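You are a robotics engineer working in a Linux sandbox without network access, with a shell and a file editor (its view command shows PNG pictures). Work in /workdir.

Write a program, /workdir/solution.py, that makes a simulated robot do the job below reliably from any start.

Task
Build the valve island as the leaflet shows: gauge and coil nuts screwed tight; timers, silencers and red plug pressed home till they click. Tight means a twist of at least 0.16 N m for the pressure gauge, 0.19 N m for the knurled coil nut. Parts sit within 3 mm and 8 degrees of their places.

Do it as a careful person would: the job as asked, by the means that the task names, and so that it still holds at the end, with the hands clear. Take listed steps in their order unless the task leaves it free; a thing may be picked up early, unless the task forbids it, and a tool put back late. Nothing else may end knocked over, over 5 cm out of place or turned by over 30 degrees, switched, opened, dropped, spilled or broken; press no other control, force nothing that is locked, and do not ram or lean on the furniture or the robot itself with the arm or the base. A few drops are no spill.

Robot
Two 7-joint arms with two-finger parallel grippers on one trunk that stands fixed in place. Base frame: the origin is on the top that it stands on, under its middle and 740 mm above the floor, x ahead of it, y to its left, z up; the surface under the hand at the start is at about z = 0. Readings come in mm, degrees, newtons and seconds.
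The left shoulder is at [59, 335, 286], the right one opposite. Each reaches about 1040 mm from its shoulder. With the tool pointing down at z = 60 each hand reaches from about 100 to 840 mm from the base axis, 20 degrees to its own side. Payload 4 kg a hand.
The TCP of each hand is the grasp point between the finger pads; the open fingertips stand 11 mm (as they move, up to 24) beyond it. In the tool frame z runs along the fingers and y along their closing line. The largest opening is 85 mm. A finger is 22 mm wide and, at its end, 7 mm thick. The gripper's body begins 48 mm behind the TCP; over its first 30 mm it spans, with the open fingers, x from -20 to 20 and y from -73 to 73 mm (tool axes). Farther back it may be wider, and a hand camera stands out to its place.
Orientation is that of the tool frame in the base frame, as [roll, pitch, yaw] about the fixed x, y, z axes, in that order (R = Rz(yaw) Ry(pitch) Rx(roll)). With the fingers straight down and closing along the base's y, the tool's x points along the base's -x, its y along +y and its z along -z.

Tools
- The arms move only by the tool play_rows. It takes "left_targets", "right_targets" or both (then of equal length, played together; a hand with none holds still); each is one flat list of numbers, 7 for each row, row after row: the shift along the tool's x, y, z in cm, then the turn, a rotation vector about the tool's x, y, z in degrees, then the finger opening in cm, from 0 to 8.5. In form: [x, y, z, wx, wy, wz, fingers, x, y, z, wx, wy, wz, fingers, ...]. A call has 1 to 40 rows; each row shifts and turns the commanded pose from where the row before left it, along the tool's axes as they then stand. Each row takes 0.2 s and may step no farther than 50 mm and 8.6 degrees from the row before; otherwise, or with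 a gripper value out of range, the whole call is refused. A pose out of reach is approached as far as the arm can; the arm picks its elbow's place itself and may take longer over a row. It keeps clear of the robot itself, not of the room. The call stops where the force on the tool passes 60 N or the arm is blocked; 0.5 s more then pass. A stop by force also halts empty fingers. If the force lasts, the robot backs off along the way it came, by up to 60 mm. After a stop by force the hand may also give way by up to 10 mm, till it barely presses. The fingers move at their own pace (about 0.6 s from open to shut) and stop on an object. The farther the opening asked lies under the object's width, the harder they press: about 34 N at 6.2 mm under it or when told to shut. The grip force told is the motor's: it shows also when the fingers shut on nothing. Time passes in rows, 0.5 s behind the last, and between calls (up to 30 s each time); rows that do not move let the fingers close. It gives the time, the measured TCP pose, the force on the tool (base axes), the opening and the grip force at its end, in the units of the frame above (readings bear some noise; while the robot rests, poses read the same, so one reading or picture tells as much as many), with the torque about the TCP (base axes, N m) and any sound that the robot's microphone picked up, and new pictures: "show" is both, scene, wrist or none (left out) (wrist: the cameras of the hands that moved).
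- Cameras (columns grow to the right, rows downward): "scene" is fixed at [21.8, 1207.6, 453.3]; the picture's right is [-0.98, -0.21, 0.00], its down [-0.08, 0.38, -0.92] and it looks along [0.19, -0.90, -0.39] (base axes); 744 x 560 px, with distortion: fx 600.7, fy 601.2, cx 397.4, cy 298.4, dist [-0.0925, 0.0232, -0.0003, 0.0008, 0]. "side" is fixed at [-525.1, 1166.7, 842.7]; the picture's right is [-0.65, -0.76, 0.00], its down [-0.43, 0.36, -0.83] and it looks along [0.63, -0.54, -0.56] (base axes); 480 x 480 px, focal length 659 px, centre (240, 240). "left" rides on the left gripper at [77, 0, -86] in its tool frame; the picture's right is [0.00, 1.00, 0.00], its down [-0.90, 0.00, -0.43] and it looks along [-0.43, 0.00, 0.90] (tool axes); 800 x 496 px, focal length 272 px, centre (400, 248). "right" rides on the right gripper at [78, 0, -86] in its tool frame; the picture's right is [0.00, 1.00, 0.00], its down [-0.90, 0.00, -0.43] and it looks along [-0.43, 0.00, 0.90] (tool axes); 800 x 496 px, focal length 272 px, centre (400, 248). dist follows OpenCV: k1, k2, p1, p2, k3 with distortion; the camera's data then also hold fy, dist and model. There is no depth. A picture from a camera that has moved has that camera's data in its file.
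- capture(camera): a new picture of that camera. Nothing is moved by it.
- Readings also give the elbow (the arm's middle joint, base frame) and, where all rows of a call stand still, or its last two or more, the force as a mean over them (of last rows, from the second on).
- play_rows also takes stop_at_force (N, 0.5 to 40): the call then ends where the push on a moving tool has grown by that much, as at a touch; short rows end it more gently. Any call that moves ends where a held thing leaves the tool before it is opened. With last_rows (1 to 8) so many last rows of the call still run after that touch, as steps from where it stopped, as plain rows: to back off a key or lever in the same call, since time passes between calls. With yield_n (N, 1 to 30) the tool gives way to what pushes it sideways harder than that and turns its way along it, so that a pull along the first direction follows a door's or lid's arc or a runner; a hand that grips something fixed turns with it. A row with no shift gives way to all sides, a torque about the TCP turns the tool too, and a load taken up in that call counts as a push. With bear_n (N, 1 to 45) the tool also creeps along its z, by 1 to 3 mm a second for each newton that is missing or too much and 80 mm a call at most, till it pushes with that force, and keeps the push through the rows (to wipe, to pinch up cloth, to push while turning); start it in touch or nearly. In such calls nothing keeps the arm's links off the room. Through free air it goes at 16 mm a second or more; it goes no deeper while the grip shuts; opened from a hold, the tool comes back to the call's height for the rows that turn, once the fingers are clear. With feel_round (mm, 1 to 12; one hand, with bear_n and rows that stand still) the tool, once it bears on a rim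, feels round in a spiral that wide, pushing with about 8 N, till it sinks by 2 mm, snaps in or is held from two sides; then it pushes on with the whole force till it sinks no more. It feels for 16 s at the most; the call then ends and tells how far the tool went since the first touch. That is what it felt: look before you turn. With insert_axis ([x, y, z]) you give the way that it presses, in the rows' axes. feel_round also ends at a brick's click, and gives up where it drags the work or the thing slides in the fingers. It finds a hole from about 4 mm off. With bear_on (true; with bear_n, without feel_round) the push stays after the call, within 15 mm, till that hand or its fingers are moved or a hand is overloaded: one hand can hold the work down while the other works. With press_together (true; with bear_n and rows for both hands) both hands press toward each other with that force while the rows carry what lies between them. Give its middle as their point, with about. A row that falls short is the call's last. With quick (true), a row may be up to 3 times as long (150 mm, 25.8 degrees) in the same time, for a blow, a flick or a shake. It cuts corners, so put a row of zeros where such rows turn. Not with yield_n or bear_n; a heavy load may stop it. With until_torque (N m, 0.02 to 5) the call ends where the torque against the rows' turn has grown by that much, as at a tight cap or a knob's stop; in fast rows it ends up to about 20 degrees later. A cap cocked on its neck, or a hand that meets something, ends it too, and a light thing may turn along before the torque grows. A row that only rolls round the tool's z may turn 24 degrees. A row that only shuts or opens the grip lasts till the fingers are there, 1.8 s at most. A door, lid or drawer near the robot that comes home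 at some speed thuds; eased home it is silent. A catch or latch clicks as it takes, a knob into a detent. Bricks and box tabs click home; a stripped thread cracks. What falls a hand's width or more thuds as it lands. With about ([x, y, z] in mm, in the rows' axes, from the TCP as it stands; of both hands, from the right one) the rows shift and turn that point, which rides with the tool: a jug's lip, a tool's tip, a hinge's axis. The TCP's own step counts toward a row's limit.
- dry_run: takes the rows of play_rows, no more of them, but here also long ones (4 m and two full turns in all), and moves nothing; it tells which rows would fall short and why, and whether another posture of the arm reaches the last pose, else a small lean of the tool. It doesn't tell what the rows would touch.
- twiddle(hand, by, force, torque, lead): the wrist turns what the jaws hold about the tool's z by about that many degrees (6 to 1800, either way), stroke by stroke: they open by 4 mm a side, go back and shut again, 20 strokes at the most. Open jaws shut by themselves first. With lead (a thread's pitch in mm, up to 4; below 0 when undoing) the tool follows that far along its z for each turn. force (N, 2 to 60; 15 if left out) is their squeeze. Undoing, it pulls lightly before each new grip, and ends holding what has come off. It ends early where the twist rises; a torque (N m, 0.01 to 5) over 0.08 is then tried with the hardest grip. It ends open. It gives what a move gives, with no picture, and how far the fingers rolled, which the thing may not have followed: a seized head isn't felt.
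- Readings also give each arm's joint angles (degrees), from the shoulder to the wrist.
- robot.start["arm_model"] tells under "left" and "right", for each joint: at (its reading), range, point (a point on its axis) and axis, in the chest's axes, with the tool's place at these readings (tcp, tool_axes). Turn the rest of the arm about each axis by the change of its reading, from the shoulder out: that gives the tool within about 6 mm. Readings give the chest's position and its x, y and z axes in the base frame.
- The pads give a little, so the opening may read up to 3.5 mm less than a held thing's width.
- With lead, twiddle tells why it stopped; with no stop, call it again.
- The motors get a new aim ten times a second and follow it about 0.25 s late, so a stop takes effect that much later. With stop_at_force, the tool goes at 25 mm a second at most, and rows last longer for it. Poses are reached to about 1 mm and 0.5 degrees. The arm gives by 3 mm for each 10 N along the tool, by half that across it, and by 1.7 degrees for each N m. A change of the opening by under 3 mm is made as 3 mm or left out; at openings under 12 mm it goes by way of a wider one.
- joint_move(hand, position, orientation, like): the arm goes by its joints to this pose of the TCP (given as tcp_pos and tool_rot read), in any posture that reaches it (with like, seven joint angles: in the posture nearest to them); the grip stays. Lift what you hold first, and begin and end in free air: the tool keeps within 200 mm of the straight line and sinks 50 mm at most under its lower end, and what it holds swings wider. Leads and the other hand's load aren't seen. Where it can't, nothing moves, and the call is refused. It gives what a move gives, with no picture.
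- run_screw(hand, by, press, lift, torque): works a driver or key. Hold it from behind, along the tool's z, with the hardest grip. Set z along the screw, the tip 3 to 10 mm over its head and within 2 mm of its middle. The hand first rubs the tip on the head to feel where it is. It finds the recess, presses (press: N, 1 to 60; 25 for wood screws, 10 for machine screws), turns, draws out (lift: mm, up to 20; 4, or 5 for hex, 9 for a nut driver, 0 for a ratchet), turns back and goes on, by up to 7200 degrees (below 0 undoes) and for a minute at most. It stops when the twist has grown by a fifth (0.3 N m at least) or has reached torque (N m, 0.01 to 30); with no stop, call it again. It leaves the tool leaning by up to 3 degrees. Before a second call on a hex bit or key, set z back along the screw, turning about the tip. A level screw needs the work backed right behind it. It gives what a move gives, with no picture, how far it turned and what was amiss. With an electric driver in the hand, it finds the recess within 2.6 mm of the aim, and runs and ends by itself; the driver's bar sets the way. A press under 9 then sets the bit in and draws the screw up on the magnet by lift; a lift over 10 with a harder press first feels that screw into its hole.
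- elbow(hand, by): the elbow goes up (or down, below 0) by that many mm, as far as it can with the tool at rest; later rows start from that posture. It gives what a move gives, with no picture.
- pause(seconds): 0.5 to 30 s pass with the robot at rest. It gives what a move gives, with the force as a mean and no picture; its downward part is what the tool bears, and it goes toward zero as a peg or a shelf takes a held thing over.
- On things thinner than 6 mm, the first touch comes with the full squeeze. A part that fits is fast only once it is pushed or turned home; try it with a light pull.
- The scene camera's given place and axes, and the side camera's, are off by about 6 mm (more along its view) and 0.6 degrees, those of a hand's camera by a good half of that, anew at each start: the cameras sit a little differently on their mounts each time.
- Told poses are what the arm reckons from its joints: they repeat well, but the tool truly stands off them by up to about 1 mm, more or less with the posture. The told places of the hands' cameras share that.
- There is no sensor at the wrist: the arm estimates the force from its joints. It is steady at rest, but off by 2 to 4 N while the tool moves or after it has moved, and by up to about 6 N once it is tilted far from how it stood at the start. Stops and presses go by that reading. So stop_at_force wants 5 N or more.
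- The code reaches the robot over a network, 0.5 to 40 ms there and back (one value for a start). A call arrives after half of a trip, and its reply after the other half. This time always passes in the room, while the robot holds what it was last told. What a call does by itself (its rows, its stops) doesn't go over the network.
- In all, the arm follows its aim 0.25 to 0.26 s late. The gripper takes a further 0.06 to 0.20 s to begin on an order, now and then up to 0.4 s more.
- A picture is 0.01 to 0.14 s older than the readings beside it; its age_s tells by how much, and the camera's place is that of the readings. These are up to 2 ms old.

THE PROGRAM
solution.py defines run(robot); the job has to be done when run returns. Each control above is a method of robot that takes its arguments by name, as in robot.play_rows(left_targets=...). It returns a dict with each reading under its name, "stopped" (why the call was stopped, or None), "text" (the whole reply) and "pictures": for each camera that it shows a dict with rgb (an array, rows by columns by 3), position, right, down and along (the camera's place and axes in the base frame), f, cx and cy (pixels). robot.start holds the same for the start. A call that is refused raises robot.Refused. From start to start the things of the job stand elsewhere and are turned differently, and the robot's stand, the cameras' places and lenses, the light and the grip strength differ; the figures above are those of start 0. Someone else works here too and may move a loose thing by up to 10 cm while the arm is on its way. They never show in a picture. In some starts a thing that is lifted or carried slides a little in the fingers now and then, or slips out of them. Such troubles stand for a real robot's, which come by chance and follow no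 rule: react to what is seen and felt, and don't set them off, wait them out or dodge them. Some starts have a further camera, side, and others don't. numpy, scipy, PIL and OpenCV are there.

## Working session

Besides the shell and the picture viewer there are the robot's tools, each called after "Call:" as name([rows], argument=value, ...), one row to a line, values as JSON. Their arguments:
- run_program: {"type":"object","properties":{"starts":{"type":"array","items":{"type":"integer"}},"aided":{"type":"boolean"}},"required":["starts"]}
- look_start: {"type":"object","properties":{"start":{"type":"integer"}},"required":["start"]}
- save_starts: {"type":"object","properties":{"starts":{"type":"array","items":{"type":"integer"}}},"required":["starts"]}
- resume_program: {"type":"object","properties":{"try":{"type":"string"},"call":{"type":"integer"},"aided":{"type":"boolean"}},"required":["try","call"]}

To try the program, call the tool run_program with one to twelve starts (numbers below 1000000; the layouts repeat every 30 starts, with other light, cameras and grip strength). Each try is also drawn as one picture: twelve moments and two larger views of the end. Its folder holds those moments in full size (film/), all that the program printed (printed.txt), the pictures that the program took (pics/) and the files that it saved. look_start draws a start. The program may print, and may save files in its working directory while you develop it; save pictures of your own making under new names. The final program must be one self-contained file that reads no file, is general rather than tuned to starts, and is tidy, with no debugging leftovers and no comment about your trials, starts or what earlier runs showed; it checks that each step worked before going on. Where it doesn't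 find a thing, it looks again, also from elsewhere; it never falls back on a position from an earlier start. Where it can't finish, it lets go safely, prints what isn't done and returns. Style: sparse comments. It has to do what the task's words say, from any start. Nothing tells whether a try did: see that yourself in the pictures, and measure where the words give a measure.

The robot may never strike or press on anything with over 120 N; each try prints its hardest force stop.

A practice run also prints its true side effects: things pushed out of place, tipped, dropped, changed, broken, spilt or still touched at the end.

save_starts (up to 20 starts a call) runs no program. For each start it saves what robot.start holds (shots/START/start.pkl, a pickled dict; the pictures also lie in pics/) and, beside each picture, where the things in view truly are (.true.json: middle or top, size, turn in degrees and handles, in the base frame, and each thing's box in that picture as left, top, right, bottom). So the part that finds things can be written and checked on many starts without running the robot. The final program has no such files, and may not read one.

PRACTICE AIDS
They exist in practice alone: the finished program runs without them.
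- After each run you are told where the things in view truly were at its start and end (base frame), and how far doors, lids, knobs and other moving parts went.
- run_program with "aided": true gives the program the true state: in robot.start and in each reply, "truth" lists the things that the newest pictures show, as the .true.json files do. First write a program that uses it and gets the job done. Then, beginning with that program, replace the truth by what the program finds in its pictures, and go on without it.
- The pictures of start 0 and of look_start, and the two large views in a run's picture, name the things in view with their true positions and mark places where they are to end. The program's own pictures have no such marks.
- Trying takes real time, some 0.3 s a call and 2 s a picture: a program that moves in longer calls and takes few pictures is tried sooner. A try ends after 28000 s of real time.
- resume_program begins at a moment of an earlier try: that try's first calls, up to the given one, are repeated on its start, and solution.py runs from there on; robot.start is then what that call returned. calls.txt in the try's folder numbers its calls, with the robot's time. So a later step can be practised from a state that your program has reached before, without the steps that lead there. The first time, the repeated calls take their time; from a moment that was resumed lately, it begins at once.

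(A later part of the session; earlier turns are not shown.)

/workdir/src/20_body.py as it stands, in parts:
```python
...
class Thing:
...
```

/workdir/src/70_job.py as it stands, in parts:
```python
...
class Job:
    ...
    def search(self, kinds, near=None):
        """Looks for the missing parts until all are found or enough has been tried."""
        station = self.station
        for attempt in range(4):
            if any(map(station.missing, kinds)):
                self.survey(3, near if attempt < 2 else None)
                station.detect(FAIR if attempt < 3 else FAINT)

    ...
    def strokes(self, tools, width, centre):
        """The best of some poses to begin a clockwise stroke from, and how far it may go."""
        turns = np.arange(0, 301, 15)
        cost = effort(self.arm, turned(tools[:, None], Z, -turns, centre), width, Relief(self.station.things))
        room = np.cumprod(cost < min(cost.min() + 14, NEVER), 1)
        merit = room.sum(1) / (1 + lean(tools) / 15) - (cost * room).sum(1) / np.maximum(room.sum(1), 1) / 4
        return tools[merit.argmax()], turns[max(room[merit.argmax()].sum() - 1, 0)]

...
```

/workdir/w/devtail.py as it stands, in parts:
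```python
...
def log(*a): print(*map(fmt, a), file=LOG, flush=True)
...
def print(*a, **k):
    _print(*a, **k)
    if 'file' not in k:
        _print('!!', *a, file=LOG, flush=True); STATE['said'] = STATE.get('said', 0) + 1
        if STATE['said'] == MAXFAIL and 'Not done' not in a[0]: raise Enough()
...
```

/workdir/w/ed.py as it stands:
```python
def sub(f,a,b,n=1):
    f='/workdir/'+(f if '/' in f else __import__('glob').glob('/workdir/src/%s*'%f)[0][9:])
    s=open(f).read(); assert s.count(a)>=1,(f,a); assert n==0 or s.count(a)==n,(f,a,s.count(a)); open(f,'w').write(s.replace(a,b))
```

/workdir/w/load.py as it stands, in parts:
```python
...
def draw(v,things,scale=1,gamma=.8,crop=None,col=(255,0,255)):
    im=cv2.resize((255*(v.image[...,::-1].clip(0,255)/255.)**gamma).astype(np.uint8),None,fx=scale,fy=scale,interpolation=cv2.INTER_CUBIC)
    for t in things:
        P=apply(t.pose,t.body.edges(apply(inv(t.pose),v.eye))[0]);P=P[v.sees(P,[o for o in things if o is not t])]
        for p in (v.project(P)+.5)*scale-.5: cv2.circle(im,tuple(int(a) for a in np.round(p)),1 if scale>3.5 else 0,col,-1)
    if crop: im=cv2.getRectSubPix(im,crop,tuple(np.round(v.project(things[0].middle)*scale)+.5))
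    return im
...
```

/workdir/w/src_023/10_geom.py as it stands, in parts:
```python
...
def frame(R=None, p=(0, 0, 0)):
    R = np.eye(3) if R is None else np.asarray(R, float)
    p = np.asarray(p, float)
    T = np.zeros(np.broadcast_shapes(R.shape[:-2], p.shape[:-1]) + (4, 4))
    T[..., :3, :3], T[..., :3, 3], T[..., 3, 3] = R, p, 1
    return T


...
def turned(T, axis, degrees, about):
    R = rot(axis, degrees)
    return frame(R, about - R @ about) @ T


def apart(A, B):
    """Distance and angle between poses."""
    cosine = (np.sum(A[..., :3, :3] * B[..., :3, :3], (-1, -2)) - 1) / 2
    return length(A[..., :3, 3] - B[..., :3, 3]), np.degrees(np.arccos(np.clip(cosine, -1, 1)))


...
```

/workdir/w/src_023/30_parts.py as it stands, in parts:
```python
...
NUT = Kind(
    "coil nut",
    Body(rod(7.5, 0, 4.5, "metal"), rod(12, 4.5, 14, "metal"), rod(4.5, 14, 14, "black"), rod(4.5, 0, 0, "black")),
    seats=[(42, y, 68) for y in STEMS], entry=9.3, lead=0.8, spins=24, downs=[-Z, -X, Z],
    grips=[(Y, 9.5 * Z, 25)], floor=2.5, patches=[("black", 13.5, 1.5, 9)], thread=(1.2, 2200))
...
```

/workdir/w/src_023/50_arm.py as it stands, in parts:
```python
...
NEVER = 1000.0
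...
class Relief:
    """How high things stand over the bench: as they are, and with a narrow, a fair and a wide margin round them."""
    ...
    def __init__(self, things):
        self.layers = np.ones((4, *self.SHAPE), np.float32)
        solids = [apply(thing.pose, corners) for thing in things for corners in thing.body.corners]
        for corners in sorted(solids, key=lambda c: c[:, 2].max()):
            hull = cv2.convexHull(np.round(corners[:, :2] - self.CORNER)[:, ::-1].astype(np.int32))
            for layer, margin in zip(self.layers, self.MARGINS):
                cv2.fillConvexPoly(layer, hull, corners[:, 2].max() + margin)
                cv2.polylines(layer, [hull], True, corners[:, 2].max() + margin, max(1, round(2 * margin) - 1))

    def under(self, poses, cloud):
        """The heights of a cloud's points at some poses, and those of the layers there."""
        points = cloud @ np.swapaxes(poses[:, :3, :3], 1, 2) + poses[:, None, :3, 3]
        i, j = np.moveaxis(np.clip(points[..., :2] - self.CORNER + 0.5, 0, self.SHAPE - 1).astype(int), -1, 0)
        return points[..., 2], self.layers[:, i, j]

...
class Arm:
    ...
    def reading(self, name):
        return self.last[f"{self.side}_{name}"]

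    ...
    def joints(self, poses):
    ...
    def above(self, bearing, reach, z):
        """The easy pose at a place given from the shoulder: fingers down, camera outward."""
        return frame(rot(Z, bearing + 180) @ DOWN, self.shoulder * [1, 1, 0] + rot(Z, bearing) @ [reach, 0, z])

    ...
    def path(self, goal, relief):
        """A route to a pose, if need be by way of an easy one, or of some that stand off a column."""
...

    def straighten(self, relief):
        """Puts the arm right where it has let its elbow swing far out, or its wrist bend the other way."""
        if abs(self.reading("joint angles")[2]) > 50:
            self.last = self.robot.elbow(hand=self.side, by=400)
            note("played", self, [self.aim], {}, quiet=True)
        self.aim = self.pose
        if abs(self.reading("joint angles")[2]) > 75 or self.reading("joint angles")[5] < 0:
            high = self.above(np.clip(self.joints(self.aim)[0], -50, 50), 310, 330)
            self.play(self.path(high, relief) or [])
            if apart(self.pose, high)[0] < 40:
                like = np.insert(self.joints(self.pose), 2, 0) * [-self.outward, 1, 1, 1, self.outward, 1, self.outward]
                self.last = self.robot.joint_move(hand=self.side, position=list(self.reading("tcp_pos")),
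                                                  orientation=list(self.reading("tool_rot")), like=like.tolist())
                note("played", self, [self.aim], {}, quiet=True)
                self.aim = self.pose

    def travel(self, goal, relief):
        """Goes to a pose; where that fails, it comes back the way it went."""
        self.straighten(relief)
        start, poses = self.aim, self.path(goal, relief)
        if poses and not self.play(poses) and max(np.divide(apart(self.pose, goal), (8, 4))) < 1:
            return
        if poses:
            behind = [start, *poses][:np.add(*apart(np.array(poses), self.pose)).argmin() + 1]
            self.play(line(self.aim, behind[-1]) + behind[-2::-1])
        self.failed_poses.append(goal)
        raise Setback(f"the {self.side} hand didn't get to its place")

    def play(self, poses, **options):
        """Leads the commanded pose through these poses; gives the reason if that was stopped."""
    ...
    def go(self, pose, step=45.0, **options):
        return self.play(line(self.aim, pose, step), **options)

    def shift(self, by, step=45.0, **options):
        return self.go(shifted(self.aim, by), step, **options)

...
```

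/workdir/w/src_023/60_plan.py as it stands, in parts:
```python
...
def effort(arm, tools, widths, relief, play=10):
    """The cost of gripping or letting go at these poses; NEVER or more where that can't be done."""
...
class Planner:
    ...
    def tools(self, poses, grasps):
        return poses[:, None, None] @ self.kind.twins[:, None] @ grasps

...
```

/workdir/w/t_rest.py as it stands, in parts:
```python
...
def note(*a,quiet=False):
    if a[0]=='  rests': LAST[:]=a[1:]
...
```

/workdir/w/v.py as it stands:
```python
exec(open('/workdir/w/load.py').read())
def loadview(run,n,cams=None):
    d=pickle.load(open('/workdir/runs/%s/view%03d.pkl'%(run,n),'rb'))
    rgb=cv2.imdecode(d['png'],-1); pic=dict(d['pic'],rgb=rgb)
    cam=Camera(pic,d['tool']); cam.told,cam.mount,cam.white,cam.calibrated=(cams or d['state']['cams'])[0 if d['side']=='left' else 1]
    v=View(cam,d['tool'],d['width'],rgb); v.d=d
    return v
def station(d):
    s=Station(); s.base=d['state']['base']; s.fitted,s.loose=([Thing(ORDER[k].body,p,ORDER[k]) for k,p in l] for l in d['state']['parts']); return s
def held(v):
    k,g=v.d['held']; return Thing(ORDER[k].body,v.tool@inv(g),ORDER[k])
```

```bash
cd /workdir; cat > /tmp/e.py <<'EOF'
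exec(open('w/ed.py').read())
sub('50',"""        self.layers = np.ones((4, *self.SHAPE), np.float32)""","""        self.layers = np.full((4, *self.SHAPE), 10, np.int16)  # In tenths of a millimetre.""")
sub('50',"""                cv2.fillConvexPoly(layer, hull, corners[:, 2].max() + margin)
                cv2.polylines(layer, [hull], True, corners[:, 2].max() + margin, max(1, round(2 * margin) - 1))""",
"""                height = 10 * (corners[:, 2].max() + margin)
                cv2.fillConvexPoly(layer, hull, height)
                cv2.polylines(layer, [hull], True, height, max(1, round(2 * margin) - 1))""")
sub('50',"self.layers[:, i, j]","self.layers[:, i, j] / np.float32(10)")
sub('50','''    def straighten(self, relief):
        """Puts the arm right where it has let its elbow swing far out, or its wrist bend the other way."""
''','''    def straighten(self, anyway=False):
        """Puts the arm right where its elbow has swung far out, or its wrist has bent or rolled the other way."""
''')
sub('50','''        self.aim = self.pose
        if abs(self.reading("joint angles")[2]) > 75 or self.reading("joint angles")[5] < 0:
            high = self.above(np.clip(self.joints(self.aim)[0], -50, 50), 310, 330)
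            self.play(self.path(high, relief) or [])
            if apart(self.pose, high)[0] < 40:
                like = np.insert(self.joints(self.pose), 2, 0) * [-self.outward, 1, 1, 1, self.outward, 1, self.outward]
                self.last = self.robot.joint_move(hand=self.side, position=list(self.reading("tcp_pos")),
                                                  orientation=list(self.reading("tool_rot")), like=like.tolist())
                note("played", self, [self.aim], {}, quiet=True)
                self.aim = self.pose
''','''        self.aim, real, planned = self.pose, self.reading("joint angles"), self.joints(self.pose)
        if anyway or abs(real[2]) > 75 or real[5] < 0 or abs(real[6] * self.outward - planned[5]) > 180:
            high = self.above(np.clip(planned[0], -50, 50), 330, 330)
            self.shift(max(230 - self.aim[2, 3], 0) * Z)
            self.go(frame(self.aim[:3, :3], high[:3, 3]))
            like = np.insert(self.joints(high), 2, 0) * [-self.outward, 1, 1, 1, self.outward, 1, self.outward]
            angles = Rotation.from_matrix(high[:3, :3]).as_euler("xyz", degrees=True)
            with suppress(self.robot.Refused):
                self.last = self.robot.joint_move(hand=self.side, position=high[:3, 3].tolist(), orientation=angles.tolist(), like=like.tolist())
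            note("played", self, [high], {}, quiet=True)
            self.aim = self.pose
''')
sub('50',"""        self.straighten(relief)
        start, poses""","""        self.straighten()
        start, poses""")
sub('50',"""        self.failed_poses.append(goal)
        raise""","""        self.failed_poses.append(goal)
        if len(self.failed_poses) % 3 == 2:
            self.straighten(anyway=True)
        raise""")
sub('70',"""        cost = effort(self.arm, turned(tools[:, None], Z, -turns, centre), width, Relief(self.station.things))
        room = np.cumprod(cost < min(cost.min() + 14, NEVER), 1)
""","""        poses = turned(tools[:, None], Z, -turns, centre)
        cost, rolls = effort(self.arm, poses, width, Relief(self.station.things)), self.arm.joints(poses)[..., 5]
        room = np.cumprod((cost < min(cost.min() + 14, NEVER)) & (abs(np.diff(rolls, prepend=rolls[:, :1])) < 45), 1)
""")
EOF
python /tmp/e.py; grep -n "straighten" src/*; for s in 1 13 7 15 2 16; do echo == $s; grep -n '!!' runs/023_start$s/log.txt; done
```

```text
src/50_arm.py:152:    def straighten(self, anyway=False):
src/50_arm.py:171:        self.straighten()
src/50_arm.py:180:            self.straighten(anyway=True)
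== 1
653:!! Trying again: the coil nut didn't stay on its seat.
1166:!! Trying again: the right hand didn't get to its place.
== 13
273:!! Trying again: the silencer slipped out of the fingers.
452:!! Trying again: the coil isn't where it was seen.
998:!! Trying again: the right hand didn't get to its place.
== 7
369:!! Trying again: the coil slipped out of the fingers.
488:!! Trying again: the coil isn't where it was seen.
615:!! Trying again: the coil was hemmed in, and has been pushed aside.
720:!! Trying again: the coil was hemmed in, and has been pushed aside.
788:!! Trying again: the coil was hemmed in, and has been pushed aside.
1424:!! Trying again: the silencer slipped out of the fingers.
== 15
424:!! Trying again: the coil slipped out of the fingers.
584:!! Trying again: the coil slipped out of the fingers.
1139:!! Trying again: the timer slipped out of the fingers.
1357:!! Trying again: the timer doesn't look the same twice.
== 2
339:!! Trying again: the coil slipped out of the fingers.
== 16
661:!! Trying again: the coil nut isn't between the fingers.
```

```bash
cd /workdir; sh() { sed -n "$2,$3p" runs/023_start$1/log.txt | grep -v -e judged -e '  found' -e places | cut -c1-230; echo -----; }; sh 1 615 680; sh 1 1155 1175; sh 13 990 1005
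```

```text
   . 165 t357 r n6 [331.4,72.0,43.1] e [0.0,-0.2,-0.3] 0.3 F [0.2,0.3,0.4] Tz 0.01 w 36.50 q [66,50,32,92,-44,60,-29]
   . 166 t358 r n2 [331.2,72.0,33.9] e [-0.2,-0.2,-0.5] 0.3 F [0.6,1.0,-2.5] Tz 0.06 w 36.50 q [66,50,32,93,-44,59,-29]
   . 167 t359 r n1 [331.5,72.4,29.9] e [0.1,0.2,0.5] 0.3 F [0.0,1.1,0.0] Tz 0.00 w 36.50 q [66,51,31,93,-44,59,-28]
   . 168 t360 r n1 [331.6,72.4,29.8] e [0.2,0.2,0.4] 0.3 F [0.0,1.2,0.0] Tz 0.00 w 24.50 q [66,51,31,93,-44,59,-28]
put True <[300.5, 158.2, 68.0] z[0.0, 0.0, 1.0] x[1.0, -0.01, -0.0]> cost 21.68 <[295.5, 163.4, 97.8] z[0.18, -0.19, -0.97] x[-0.67, 0.69, -0.26]> [72.0,48.0,74.0,-15.0,65.0,-55.0]
   . 169 t366 r n25 [296.1,163.8,119.4] e [0.6,0.4,0.3] 0.3 F [0.0,-0.3,-1.1] Tz -0.04 w 24.00 q [77,47,9,73,8,67,61]
view 33 <[296.1, 163.8, 119.4] z[0.18, -0.19, -0.97] x[-0.67, 0.69, -0.26]> [0.0,0.04,-0.02] [-0.1,1.11,-0.77]
   truth in hand [-0.2,0.42,3.34] -121.00 1
in hand [-1.08,-0.03,-0.34] [-0.01,1.27,0.0] 15.00 [0.69,-0.06,-3.76] [-0.02,-0.63,0.01] 19.74 
local base [0.99,0.37,0.13] 0.55
   . 171 t366 r n1 [296.2,164.1,119.4] e [0.7,0.7,0.3] 0.3 F [0.4,0.0,-2.0] Tz -0.10 w 24.00 q [77,47,10,72,8,68,60]
   . 172 t368 r n3 [294.9,165.0,112.2] e [-0.6,-0.1,-0.2] 0.3 F [0.5,-0.4,-0.6] Tz 0.03 w 24.00 q [78,48,11,72,7,68,61]
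   . 173 t368 r n2 [295.9,164.8,108.5] e [0.4,-0.3,-0.4] 0.3 F [-0.4,-0.8,-1.3] Tz 0.12 w 24.00 q [78,48,11,73,7,67,61]
   . 174 t370 r n5 [295.2,165.1,105.1] e [-0.3,0.0,2.5] 0.4 F [-1.0,-1.2,3.7] Tz 0.07 w 24.00 q [78,49,11,73,7,67,61]
enter [-0.27,0.04,-1.31] 
   . 175 t375 r n22 [309.8,154.2,105.1] e [0.8,0.2,3.0] 0.5 F [1.0,1.6,3.3] Tz -0.07 w 24.00 q [72,47,34,84,-44,66,-56]
let go at 7.96 False
   . 176 t376 r n1 [309.8,154.1,105.0] e [0.8,0.1,2.9] 0.4 F [-0.1,1.1,-1.2] Tz -0.06 w 34.50 q [72,47,34,84,-44,66,-56]
   . 177 t384 r n33 [300.2,158.5,128.2] e [-1.3,-0.1,-3.3] 0.5 F [-0.3,-0.4,-1.1] Tz -0.04 w 34.50 q [55,43,-16,80,12,60,137]
   . 178 t386 r n8 [300.5,158.4,92.8] e [-1.0,-0.2,-3.7] 0.5 F [0.0,-0.4,-0.7] Tz -0.10 w 34.50 q [55,45,-16,82,14,55,136]
   . 179 t386 r n2 [300.5,158.5,93.2] e [-1.0,-0.1,-3.3] 0.3 F [0.1,-0.4,-0.7] Tz -0.08 w 34.50 q [55,45,-16,82,14,55,136]
   . 180 t387 r n1 [301.0,158.0,96.2] e [-0.5,-0.6,-0.3] 0.2 F [-0.4,0.2,-0.9] Tz -0.17 w 34.50 q [55,45,-16,82,13,55,136]
   . 181 t389 r n14 [301.4,158.5,96.1] e [-0.1,-0.1,0.6] 75.1 F [1.8,1.2,-1.3] Tz -0.23 w 7.20 q [58,44,-10,82,8,54,124] STOP the torque grew by the amount asked;
stroke 23.08 True 2034.62 [-0.08, 0.24, -0.23] 39.80 MISS
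   . 182 t390 r n1 [301.4,158.5,96.1] e [0.0,0.0,0.0] 0.5 F [1.7,1.3,-1.2] Tz -0.03 w 35.20 q [58,44,-10,82,9,54,125]
   . 183 t391 r n2 [301.3,159.5,97.1] e [-0.2,0.9,0.6] 0.7 F [0.8,0.4,-2.0] Tz 0.04 w 35.20 q [52,46,-21,82,18,56,133]
   . 184 t396 r n14 [301.8,159.0,96.1] e [0.3,0.4,0.6] 160.0 F [1.4,0.2,-1.9] Tz -0.21 w 7.50 q [73,44,17,83,-15,55,18] STOP the torque grew by the amount asked;
stroke 138.46 True 2034.62 [0.02, 0.24, -0.21] 39.80 MISSMISS
   . 185 t397 r n1 [301.8,159.0,96.1] e [0.0,0.0,0.0] 0.5 F [1.5,0.0,-2.0] Tz 0.00 w 35.20 q [73,44,17,83,-15,55,18]
   . 186 t398 r n1 [301.8,159.0,96.1] e [0.0,0.0,0.0] 0.5 F [1.5,0.0,-2.0] Tz 0.00 w 35.20 q [73,44,17,83,-15,55,18]
trouble 
!! Trying again: the coil nut didn't stay on its seat.
   . 187 t398 r n2 [302.4,159.3,151.3] e [0.6,0.3,0.2] 0.5 F [-1.1,1.4,-1.8] Tz -0.08 w 35.20 q [73,40,18,79,-13,62,16]
== checkpoint 187 fitted 4 cpu 56
   . 188 t401 r n7 [234.9,218.7,142.1] e [-0.6,0.3,-0.2] 0.3 F [-0.2,0.6,-0.5] Tz -0.02 w 35.20 q [82,53,10,56,2,82,45]
view 34 <[234.9, 218.7, 142.1] z[0.12, -0.22, -0.97] x[-0.48, 0.84, -0.26]> [-0.05,0.02,-0.01] [-0.02,1.19,-0.64]
   . 190 t403 r n8 [340.2,90.2,119.8] e [0.3,-1.0,0.5] 0.2 F [0.1,-1.4,-0.8] Tz 0.05 w 35.20 q [40,36,-8,99,-22,42,90]
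view 35 <[340.2, 90.2, 119.8] z[-0.17, 0.3, -0.94] x[-0.47, 0.81, 0.34]> [0.0,0.04,-0.0] [0.56,0.5,0.02]
   . 192 t406 r n12 [274.0,144.8,138.3] e [0.3,0.3,-0.4] 0.2 F [1.8,-0.1,-0.8] Tz -0.09 w 35.20 q [82,39,28,86,-21,60,-19]
view 36 <[274.0, 144.8, 138.3] z[-0.0, 0.0, -1.0] x[0.87, 0.5, -0.0]> [0.13,0.07,-0.02] [1.42,1.49,-0.07]
-----
  rests 0:0.47 0:0.47 1:0.04
confirm silencer [-0.44,-0.24,0.12] 0.51 0.47
   . 414 t916 r n1 [395.0,204.7,69.1] e [0.5,-0.1,-0.7] 0.4 F [0.3,0.9,-2.8] Tz -0.01 w 26.00 q [42,56,7,82,-66,57,-53]
   . 415 t917 r n6 [394.1,205.9,42.3] e [-0.4,1.1,0.5] 0.4 F [-0.2,0.6,-1.7] Tz -0.07 w 26.00 q [42,59,6,82,-67,56,-50]
   . 416 t918 r n2 [394.5,204.5,32.8] e [0.0,-0.3,-0.0] 0.4 F [0.8,0.6,-1.6] Tz -0.01 w 26.00 q [41,60,6,82,-68,55,-50]
   . 417 t919 r n1 [394.7,204.7,27.6] e [0.2,-0.1,-0.2] 0.3 F [1.5,0.9,-0.7] Tz 0.07 w 26.00 q [41,60,6,82,-68,55,-49]
   . 418 t920 r n1 [394.7,204.7,27.5] e [0.2,-0.1,-0.3] 0.4 F [1.5,0.9,-0.6] Tz 0.08 w 15.50 q [41,60,6,82,-68,55,-49]
put True <[217.2, 288.3, 21.3] z[0.0, 0.0, 1.0] x[1.0, -0.01, -0.0]> cost 8.69 <[200.2, 278.8, 67.3] z[0.62, 0.35, -0.71] x[0.62, 0.35, 0.71]> [96.0,52.0,95.0,-76.0,42.0,130.0]
   . 419 t926 r n28 [199.5,279.1,275.6] e [-0.7,0.3,184.3] 0.3 F [0.9,0.3,-1.6] Tz 0.08 w 15.50 q [118,36,36,86,27,44,-78]
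   . 420 t931 r n24 [394.8,205.5,28.1] e [0.1,0.8,0.6] 0.2 F [1.2,0.5,-1.2] Tz -0.03 w 15.50 q [41,60,6,82,-68,54,-49]
trouble 
!! Trying again: the right hand didn't get to its place.
put False <[372.2, 244.2, 7.8] z[0.5, -0.87, 0.0] x[-0.0, 0.0, 1.0]> cost 58.81 <[395.2, 204.4, 27.3] z[-0.35, 0.61, -0.71] x[0.35, -0.61, -0.71]> [38.0,61.0,81.0,62.0,52.0,51.0]
   . 421 t934 r n6 [395.8,204.0,71.9] e [0.6,-0.4,-0.4] 0.3 F [0.5,-1.5,-3.1] Tz -0.11 w 15.50 q [42,56,7,81,-65,59,-54]
view 56 <[395.8, 204.0, 71.9] z[-0.36, 0.61, -0.7] x[0.35, -0.61, -0.71]> [0.11,-0.1,-0.07] [2.13,-0.54,-1.08]
   truth in hand [0.12,-0.74,0.52] 23.00 91
-----
let go at -0.28 True
   . 326 t850 r n1 [221.8,273.0,83.1] e [0.4,1.2,0.4] 0.1 F [-1.0,-0.1,2.4] Tz 0.07 w 32.70 q [75,54,-1,62,2,64,104]
   . 327 t851 r n2 [221.5,272.4,138.3] e [0.1,0.6,0.6] 0.5 F [0.2,-0.1,-0.6] Tz -0.03 w 32.70 q [75,51,0,58,0,70,104]
== checkpoint 327 fitted 9 cpu 151
pick right timer [56.7,90.22,15.21] cost 19.90 <[56.7, 90.2, 30.8] z[-0.0, 0.0, -1.0] x[-0.98, -0.17, 0.0]> [90.0,39.0,111.0,0.0,30.0,-100.0] None 27 10
   . 328 t852 r n6 [185.9,252.1,127.2] e [129.2,161.9,41.4] 8.4 F [0.3,-0.6,2.2] Tz -0.04 w 36.90 q [78,48,-1,68,1,65,103]
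   . 329 t853 r n1 [221.4,272.8,137.8] e [-0.1,0.4,-0.5] 0.4 F [1.1,1.0,0.7] Tz 0.03 w 36.90 q [75,51,-1,58,1,71,104]
trouble 
!! Trying again: the right hand didn't get to its place.
== checkpoint 329 fitted 9 cpu 151
pick right timer [56.7,90.22,15.21] cost 20.94 <[56.7, 90.2, 30.8] z[-0.0, 0.0, -1.0] x[0.98, 0.17, -0.0]> [90.0,39.0,111.0,0.0,30.0,80.0] None 27 10
   . 330 t858 r n23 [57.5,90.4,84.0] e [0.8,0.2,-1.8] 0.5 F [0.9,-0.1,0.1] Tz -0.01 w 36.90 q [116,36,37,111,-31,43,-51]
view 48 <[57.5, 90.4, 84.0] z[0.0, 0.01, -1.0] x[0.99, 0.17, 0.0]> [-0.02,0.08,-0.05] [-0.63,1.49,0.05]
-----
```

```bash
cd /workdir; sh() { sed -n "$2,$3p" runs/023_start$1/log.txt | grep -v -e judged -e '  found' -e places | cut -c1-200; echo -----; }; sh 1 596 615;  sh 1 680 715; cat > /tmp/a.py <<'EOF'
exec(open('/workdir/w/v.py').read())
ims=[]
for n in (32,33,34,36):
    v=loadview('023_start1',n)
    if v.d['held']: t=[held(v)]
    else: t=[Thing(NUT.body,frame(p=(302,159,75)) if n>33 else frame(p=(325,74,0)))]
    print(n,[ (o['centre'],o['tilt']) for o in v.d['truth'] if 'knurled' in o['name']])
    ims.append(draw(v,t,scale=4,crop=(500,400)))
cv2.imwrite('m.png',np.vstack([np.hstack(ims[:2]),np.hstack(ims[2:])]))
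EOF
python /tmp/a.py
```

```text
enter [-0.13,0.73,-9.41] 
   . 159 t350 r n3 [294.4,215.0,64.9] e [0.0,-0.9,-35.6] 0.7 F [0.2,0.1,0.9] Tz 0.07 w 30.00 q [84,56,36,72,-33,63,-46] the right tool went since the first touch: [-0.2, -0.8, -35.9] STOP it sank and 
enter [-0.37,-0.35,-45.05] felt
let go at 0.25 False
   . 160 t351 r n1 [294.4,214.9,64.8] e [0.0,-0.1,0.3] 0.0 F [0.5,0.4,0.1] Tz 0.08 w 36.50 q [84,56,36,72,-33,63,-46]
   . 161 t352 r n2 [294.5,214.8,120.4] e [0.1,-0.2,0.9] 0.1 F [1.6,-0.1,-1.9] Tz -0.03 w 36.50 q [84,52,37,69,-30,70,-48]
== checkpoint 161 fitted 4 cpu 55
pick right coil nut [322.91,73.52,7.05] cost 22.94 <[329.7, 71.5, 29.4] z[-0.25, 0.07, -0.97] x[0.93, -0.25, -0.26]> [47.0,48.0,92.0,18.0,48.0,49.0] None 25 10
   . 162 t355 r n8 [330.0,71.7,83.9] e [0.3,0.2,-0.5] 0.3 F [-1.3,0.3,-0.7] Tz -0.08 w 36.50 q [67,46,33,91,-40,64,-32]
view 32 <[330.0, 71.7, 83.9] z[-0.25, 0.07, -0.96] x[0.93, -0.24, -0.26]> [0.18,0.02,-0.02] [2.19,1.05,-0.51]
  rests 0:0.47 0:0.47 1:0.18 2:0.22
confirm coil nut [1.67,0.62,-0.07] 0.11 0.47
   . 164 t356 r n1 [331.4,72.4,70.7] e [0.0,0.2,-0.7] 0.3 F [-0.1,0.1,-0.9] Tz -0.02 w 36.50 q [67,47,32,92,-41,63,-32]
   . 165 t357 r n6 [331.4,72.0,43.1] e [0.0,-0.2,-0.3] 0.3 F [0.2,0.3,0.4] Tz 0.01 w 36.50 q [66,50,32,92,-44,60,-29]
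-----
found coil nut [339.05,117.47,7.03] <[339.1, 117.5, 0.0] z[-0.0, -0.0, 1.0] x[1.0, 0.01, 0.0]> 0.74
pick right coil nut [263.79,30.63,7.05] cost 22.88 <[268.8, 35.5, 29.5] z[-0.18, -0.18, -0.97] x[0.68, 0.68, -0.26]> [58.0,46.0,96.0,4.0,52.0,9.0] None 25 10
   . 194 t410 r n3 [268.7,35.8,85.5] e [-0.1,0.3,1.0] 0.3 F [-1.4,1.2,-0.7] Tz 0.02 w 35.20 q [72,42,22,95,-19,62,4]
view 37 <[268.7, 35.8, 85.5] z[-0.18, -0.18, -0.97] x[0.68, 0.69, -0.26]> [0.01,0.04,0.01] [1.21,1.8,-0.55]
  rests 0:0.52 0:0.51 1:0.18 2:0.19
confirm coil nut [2.25,0.02,-0.12] 0.35 0.52
   . 196 t411 r n1 [271.0,35.9,72.2] e [0.0,0.5,0.7] 0.3 F [-0.3,-0.1,-0.1] Tz 0.09 w 35.20 q [71,43,22,95,-19,60,4]
   . 197 t413 r n6 [270.4,34.3,43.8] e [-0.6,-1.1,0.3] 0.4 F [-0.6,-0.2,-0.9] Tz 0.05 w 35.20 q [70,46,21,96,-20,56,5]
   . 198 t414 r n2 [271.2,36.4,34.9] e [0.2,1.0,0.4] 0.4 F [-0.5,-0.5,-1.2] Tz 0.07 w 35.20 q [71,47,21,96,-22,56,6]
   . 199 t415 r n2 [271.5,35.0,29.1] e [0.5,-0.4,-0.4] 0.4 F [-0.5,-0.2,-1.4] Tz 0.10 w 35.20 q [70,47,21,97,-22,55,6]
   . 200 t416 r n1 [271.5,35.0,29.1] e [0.5,-0.4,-0.4] 0.4 F [-0.5,-0.2,-1.4] Tz 0.10 w 24.80 q [70,47,21,97,-22,55,6]
put True <[300.5, 158.2, 68.0] z[0.0, 0.0, 1.0] x[1.0, -0.01, -0.0]> cost 22.25 <[295.5, 163.4, 97.0] z[0.18, -0.19, -0.97] x[-0.67, 0.69, -0.26]> [72.0,48.0,74.0,-15.0,65.0,-55.0]
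   . 201 t420 r n17 [296.3,162.8,118.8] e [0.8,-0.6,0.5] 0.5 F [1.3,0.7,-0.3] Tz -0.09 w 24.80 q [75,47,7,73,9,67,60]
view 38 <[296.3, 162.8, 118.8] z[0.17, -0.19, -0.97] x[-0.67, 0.7, -0.26]> [-0.03,0.05,0.03] [-0.19,1.03,-0.41]
   truth in hand [-0.14,0.35,0.17] -105.00 0
in hand [0.47,-0.05,0.04] [-0.03,-0.02,0.01] 19.91 [0.81,-0.05,-0.36] [-0.03,0.24,0.01] 20.08 
local base [1.12,0.29,-0.16] 0.57
   . 203 t421 r n1 [296.2,163.4,118.8] e [0.7,0.0,0.5] 0.5 F [1.8,0.4,-0.5] Tz -0.11 w 24.80 q [75,47,7,73,9,68,60]
   . 204 t422 r n3 [297.1,163.5,111.8] e [-0.0,0.1,-0.5] 0.5 F [0.9,0.7,0.3] Tz 0.06 w 24.80 q [75,47,7,73,9,67,60]
   . 205 t423 r n2 [297.4,163.1,109.2] e [0.3,-0.3,0.4] 0.5 F [0.0,1.6,1.0] Tz 0.08 w 24.80 q [75,48,7,73,9,66,60]
-----
32 [([178.0, -87.0, 7.0], 0), ([325.0, 74.0, 7.0], 0), ([267.0, 30.0, 7.0], 0)]
33 [([178.0, -87.0, 7.0], 0), ([301.0, 159.0, 100.0], 1), ([267.0, 30.0, 7.0], 0)]
34 [([178.0, -87.0, 7.0], 0), ([340.0, 118.0, 7.0], 0), ([267.0, 30.0, 7.0], 0)]
36 [([178.0, -87.0, 7.0], 0), ([340.0, 118.0, 7.0], 0), ([267.0, 30.0, 7.0], 0)]
```

View /workdir/m.png

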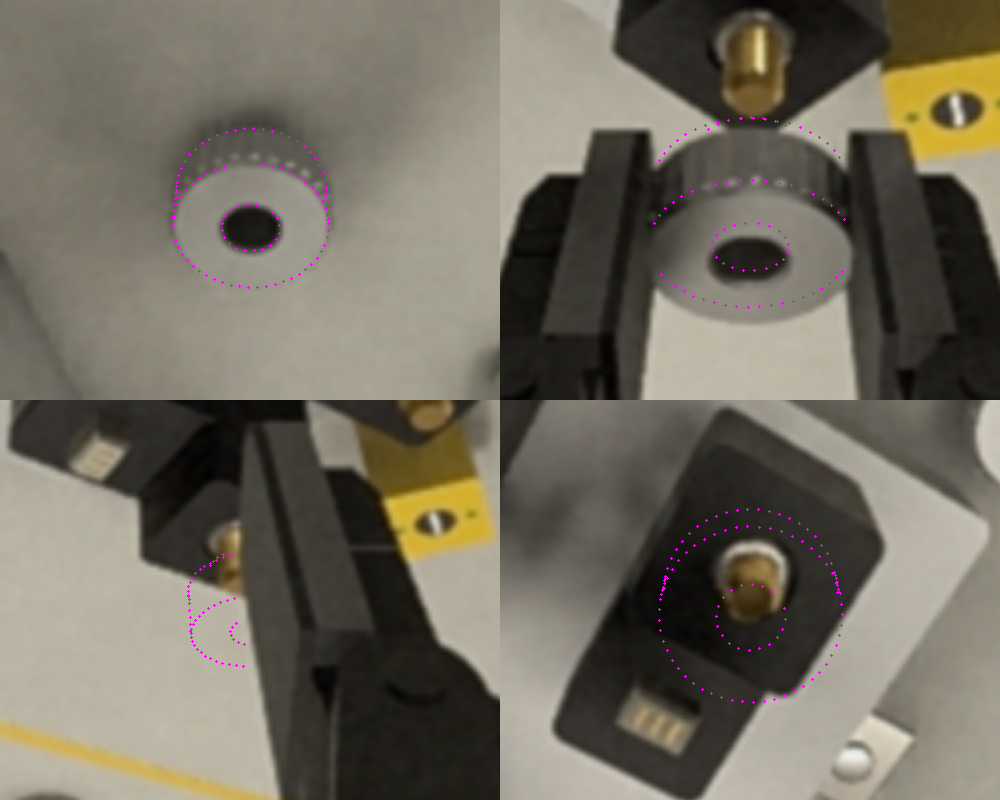

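```bash
cd /workdir; cat > w/t_hand.py <<'EOF'
import re,glob,numpy as np,sys
rows=[]
for f in sorted(glob.glob('runs/01[89]_*/log.txt')+glob.glob('runs/023_*/log.txt')+glob.glob('runs/02[4-9]_*/log.txt')):
    L=open(f).read().split('\n');kind=None
    for i,l in enumerate(L):
        if l.startswith('pick'): kind=' '.join(l.split(' [')[0].split()[2:])
        if l.startswith('view'):
            m=re.search(r'view (\d+) <\[(.*?)\] z\[(.*?)\] x\[(.*?)\]',l);n=int(m[1]);z=np.array(eval(m[3]));x=np.array(eval(m[4]));R=np.column_stack([x,np.cross(z,x),z]);tr=None
        if 'truth in hand' in l: tr=np.array(eval(l.split()[3]))@R
        if l.startswith('in hand') and tr is not None:
            p=l.split()[2:];a,ar,sa,b,br,sb=[np.array(eval(q)) for q in p[:6]]
            rows.append((f.split('/')[1],n,kind,tr,a,ar,float(sa),b,br,float(sb),'SLID' in l))
print(len(rows))
np.set_printoptions(precision=1,suppress=True)
for r in rows:
    run,n,kind,tr,a,ar,sa,b,br,sb,sl=r
    if np.linalg.norm(tr[[0,2]])>2.4 or sl or (sb>1.08*sa and np.linalg.norm(a-b)>1.5):
        print(run,n,kind[:8],'true',tr[[0,2]],'steady',a[[0,2]],ar[1],'slid',b[[0,2]],br[1],'%.1f %.1f r%.2f'%(sa,sb,sb/max(sa,.01)),'SLID'*sl)
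EOF
python w/t_hand.py
```

```text
462
018_start13 52 silencer true [0.1 1.2] steady [-0.1 -0.1] 0.06 slid [-0.7  3.9] 6.17 12.5 14.7 r1.17 
018_start17 44 coil nut true [-1.2  3.2] steady [1.4 0.5] 0.22 slid [-3.6  5.8] -4.18 14.1 16.1 r1.14 
018_start17 69 silencer true [0.3 0.1] steady [ 0.7 -0.2] 1.51 slid [1.7 1.1] 14.54 13.6 17.1 r1.25 
018_start28 30 coil nut true [-0.9 -0.4] steady [ 0.4 -0. ] 0.73 slid [-0.1  2. ] 5.12 9.2 10.5 r1.14 
018_start28 54 silencer true [-0.5  1. ] steady [-0.5 -0.3] -0.19 slid [-1.7  2.7] 2.26 11.2 13.4 r1.20 
018_start4 41 silencer true [2.3 1.2] steady [2.3 0.6] 0.0 slid [ 3.1 -0.1] -40.04 20.9 20.8 r0.99 
018_start6 27 coil nut true [0.1 0.5] steady [0.7 0.3] 1.37 slid [-3.2  3.7] -4.48 15.9 17.8 r1.12 
018_start6 54 red plug true [-0.7 -0.1] steady [0.  0.1] -0.42 slid [-1.6  1.3] 3.94 13.0 14.5 r1.12 
019_start0 13 pressure true [0.9 2.9] steady [ 4.3 -0.4] 2.39 slid [0.3 3.9] 0.66 13.7 25.0 r1.83 SLID
019_start0 21 coil true [-1.1  2.7] steady [-1.2  1.5] -0.95 slid [-7.1  7.8] 1.14 20.4 13.7 r0.67 
019_start0 35 timer true [0.9 2.6] steady [1.  0.9] -0.63 slid [0.2 3.4] 1.89 19.6 23.8 r1.22 
019_start1 41 pressure true [1.8 2. ] steady [3.  2.5] -1.85 slid [0.4 5.6] 0.19 18.9 13.2 r0.70 
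019_start1 43 coil true [-1.   4.1] steady [2.9 1. ] -0.1 slid [-0.8  3.6] -2.55 13.3 21.8 r1.63 SLID
019_start1 49 coil nut true [ 0.6 -0. ] steady [-0.2 -0.1] -0.14 slid [ 2.7 -2.6] 4.42 7.2 9.1 r1.26 
019_start1 51 coil nut true [-0.5 -0.8] steady [-0.6 -0.4] -0.03 slid [-4.  2.] -6.6 16.0 17.7 r1.10 
019_start1 57 timer true [0.6 2.7] steady [0.7 1. ] -0.91 slid [-0.6  3.4] -0.24 18.0 18.9 r1.05 
019_start1 67 silencer true [1.2 1.1] steady [0.5 0.5] 0.37 slid [0.6 2.7] 5.14 12.0 15.2 r1.27 
019_start12 58 red plug true [-1.1 -0.8] steady [-0.1  0.1] 0.4 slid [-0.9  2.4] 2.28 12.5 13.7 r1.10 
019_start13 19 silencer true [ 0.2 -0.2] steady [ 0.6 -0.1] 0.27 slid [-5.9  9.5] -6.44 4.9 6.1 r1.23 
019_start13 38 coil nut true [ 0.4 -0.6] steady [0.9 0.2] 1.14 slid [-2.9  3.3] -5.02 17.7 19.6 r1.11 
019_start14 42 timer true [0.2 0.4] steady [ 0.8 -0. ] 0.23 slid [-7.5  4.9] 14.58 13.8 15.7 r1.14 
019_start14 53 red plug true [ 0.8 -0.1] steady [-1.2  1.7] -0.51 slid [4.  8.8] 14.74 7.3 9.2 r1.25 
019_start17 37 coil nut true [ 0.4 -3.9] steady [-2.5 -0.9] -1.24 slid [ 2.3 -5. ] 5.47 10.5 13.5 r1.28 
019_start17 42 coil nut true [-0.2 -0.3] steady [0.7 0.1] 1.08 slid [-7.7  0.3] -26.43 9.6 10.9 r1.14 
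019_start17 56 silencer true [1.  1.3] steady [0.9 0.3] 0.94 slid [-5.3  8.6] -3.79 12.7 13.9 r1.10 
019_start17 71 red plug true [-0.8  0.1] steady [-1.1 -0.2] 0.53 slid [-4.3  3.4] 4.01 8.5 12.4 r1.46 SLID
019_start21 51 silencer true [ 1.  -2.6] steady [ 0.6 -2.5] -3.56 slid [-8.  -2.7] -17.36 13.4 11.1 r0.83 
019_start21 52 silencer true [ 2.4 -3. ] steady [ 3.  -1.2] 1.47 slid [-10.6   1.8] -19.09 14.7 11.3 r0.77 
019_start28 20 coil true [0.3 4.4] steady [0.3 0.4] -2.53 slid [ 3.3 12.3] 16.44 12.9 13.9 r1.08 
019_start28 21 coil true [-1.1  2.6] steady [-0.7  2.8] 1.06 slid [-7.7  9.2] 2.44 23.7 13.7 r0.58 
019_start28 25 coil true [ 0.1 -0.4] steady [0.1 0.3] -0.08 slid [-2.9 -3.7] -8.39 11.4 13.8 r1.21 
019_start28 31 coil nut true [0.2 0.1] steady [ 0.4 -0.1] 0.56 slid [ 2.2 -1.5] 3.35 16.5 18.6 r1.13 
019_start28 33 coil nut true [-0.4 -0.2] steady [-0.2 -0. ] 0.55 slid [ 2.5 -2.2] 4.5 12.2 15.4 r1.26 
019_start4 13 pressure true [-1.4 -0.3] steady [0.6 1.2] 2.2 slid [-1.4  3.4] 1.49 16.1 20.7 r1.29 
019_start4 27 timer true [-0.8 -0.1] steady [0.5 0.1] 0.21 slid [-0.2  1.9] 1.84 12.8 14.7 r1.15 
019_start4 50 silencer true [-4.4 -2.5] steady [-3.5 -2.2] 0.01 slid [-6.5  1.2] -30.02 20.4 19.6 r0.96 
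019_start8 24 coil nut true [-0.9 -0.2] steady [0.1 0. ] -0.08 slid [ 1.1 12.2] 35.68 2.9 3.5 r1.24 
019_start8 26 coil nut true [ 0.  -0.7] steady [1.3 0.2] 1.3 slid [-1.9  1.3] -5.74 15.7 17.3 r1.10 
019_start8 28 coil nut true [-0.6  0.1] steady [0.1 0. ] -0.23 slid [ 2.8 -2.2] 4.19 15.4 18.6 r1.21 
019_start8 44 silencer true [-0.2 -1.1] steady [0.1 0.2] -0.26 slid [-3.   4.3] -3.09 13.3 16.2 r1.21 
023_start1 33 coil nut true [-0.4 -3.4] steady [-1.1 -0.3] 1.27 slid [ 0.7 -3.8] -0.63 15.0 19.7 r1.32 
023_start1 42 coil nut true [ 0.4 -0.1] steady [-0.3 -0.3] -1.16 slid [-5.2  0.9] -18.33 16.0 18.7 r1.17 
023_start1 44 coil nut true [-0.9 -0.5] steady [-0. -0.] 0.16 slid [-3.2  2.2] -5.9 14.8 17.8 r1.20 
023_start1 58 silencer true [0.6 0.5] steady [-0.1 -0.1] -0.01 slid [-0.3  2.6] 4.99 12.3 16.1 r1.30 
023_start1 60 red plug true [-0.6 -1. ] steady [-2.1  1.8] -0.05 slid [-0.6  8.1] 8.59 9.7 10.7 r1.10 
023_start1 61 red plug true [ 2.5 -3.5] steady [ 0.  -0.1] -0.19 slid [5.8 7.1] 15.88 9.3 10.7 r1.14 
023_start11 43 red plug true [0.6 0.3] steady [0.2 0.4] -0.59 slid [-1.3  2.4] -4.2 8.4 9.8 r1.18 
023_start13 39 coil nut true [0.5 0.2] steady [-0.   0.1] 0.81 slid [ 1.6 -1. ] 4.29 13.1 15.4 r1.18 
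023_start13 41 coil nut true [-0.2 -0.2] steady [-0.1 -0.1] 0.36 slid [ 1.7 -1.6] 3.64 10.6 12.7 r1.20 
023_start13 59 red plug true [1.8 0.7] steady [0.3 0.7] 0.69 slid [-1.5  3.1] 0.87 4.4 5.5 r1.26 
023_start15 30 coil true [-0.2  3.1] steady [-0.2  3.2] 1.16 slid [-1.2  3.1] -2.73 19.1 22.4 r1.17 
023_start15 34 coil true [1.4 4.1] steady [3.  0.2] -1.46 slid [0.6 5.2] 0.54 11.5 18.8 r1.64 SLID
023_start15 43 timer true [-0.3  2.2] steady [1.9 0.4] 1.31 slid [0.8 3. ] 3.49 12.8 19.8 r1.54 SLID
023_start16 38 silencer true [-0.5 -0.3] steady [0.1 0. ] 0.31 slid [-1.5  2.9] 0.3 9.8 12.2 r1.25 
023_start16 40 silencer true [-0.6  0.5] steady [-0.8  1.2] 2.03 slid [-9.3  6.1] -9.64 13.9 16.4 r1.18 
023_start16 44 red plug true [ 0.3 -1.1] steady [-1.3  1.7] -0.38 slid [4.7 9.4] 16.51 8.6 10.8 r1.25 
023_start2 51 silencer true [ 0.2 -0.4] steady [ 0.2 -0.4] 0.96 slid [-5.9  6.8] -9.0 11.6 13.7 r1.19 
023_start27 48 red plug true [ 0.9 -0.9] steady [0.5 0.2] 0.0 slid [ 3.1 -3.2] -30.16 14.7 17.1 r1.17 
023_start27 51 red plug true [-2.  -1.8] steady [-1.3 -0.7] -0.12 slid [-3.7  3.2] 0.85 6.5 6.9 r1.07 
023_start5 26 coil nut true [-0.2 -0.6] steady [-0.2 -0.2] -0.3 slid [-2.8  1.7] -5.53 16.6 19.0 r1.14 
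023_start5 28 coil nut true [-0.5 -0.1] steady [0.7 0.1] 1.11 slid [-3.   2.1] -6.42 14.6 16.6 r1.13 
023_start5 30 coil nut true [-0.4 -0.2] steady [ 0.9 -0.2] 0.59 slid [-2.6  2.1] -6.01 16.3 18.8 r1.15 
023_start5 53 red plug true [-0.1 -0.4] steady [-0.2  0.6] 0.41 slid [4.  9.9] 16.23 8.6 10.4 r1.21 
023_start7 44 coil true [-0.   0.4] steady [-0.6  0.7] -0.4 slid [2.5 8.7] 32.57 11.4 14.3 r1.25 
023_start7 62 silencer true [0.8 0.7] steady [ 0.1 -0.2] 0.58 slid [0.8 1.2] 13.16 10.9 14.2 r1.30 
```

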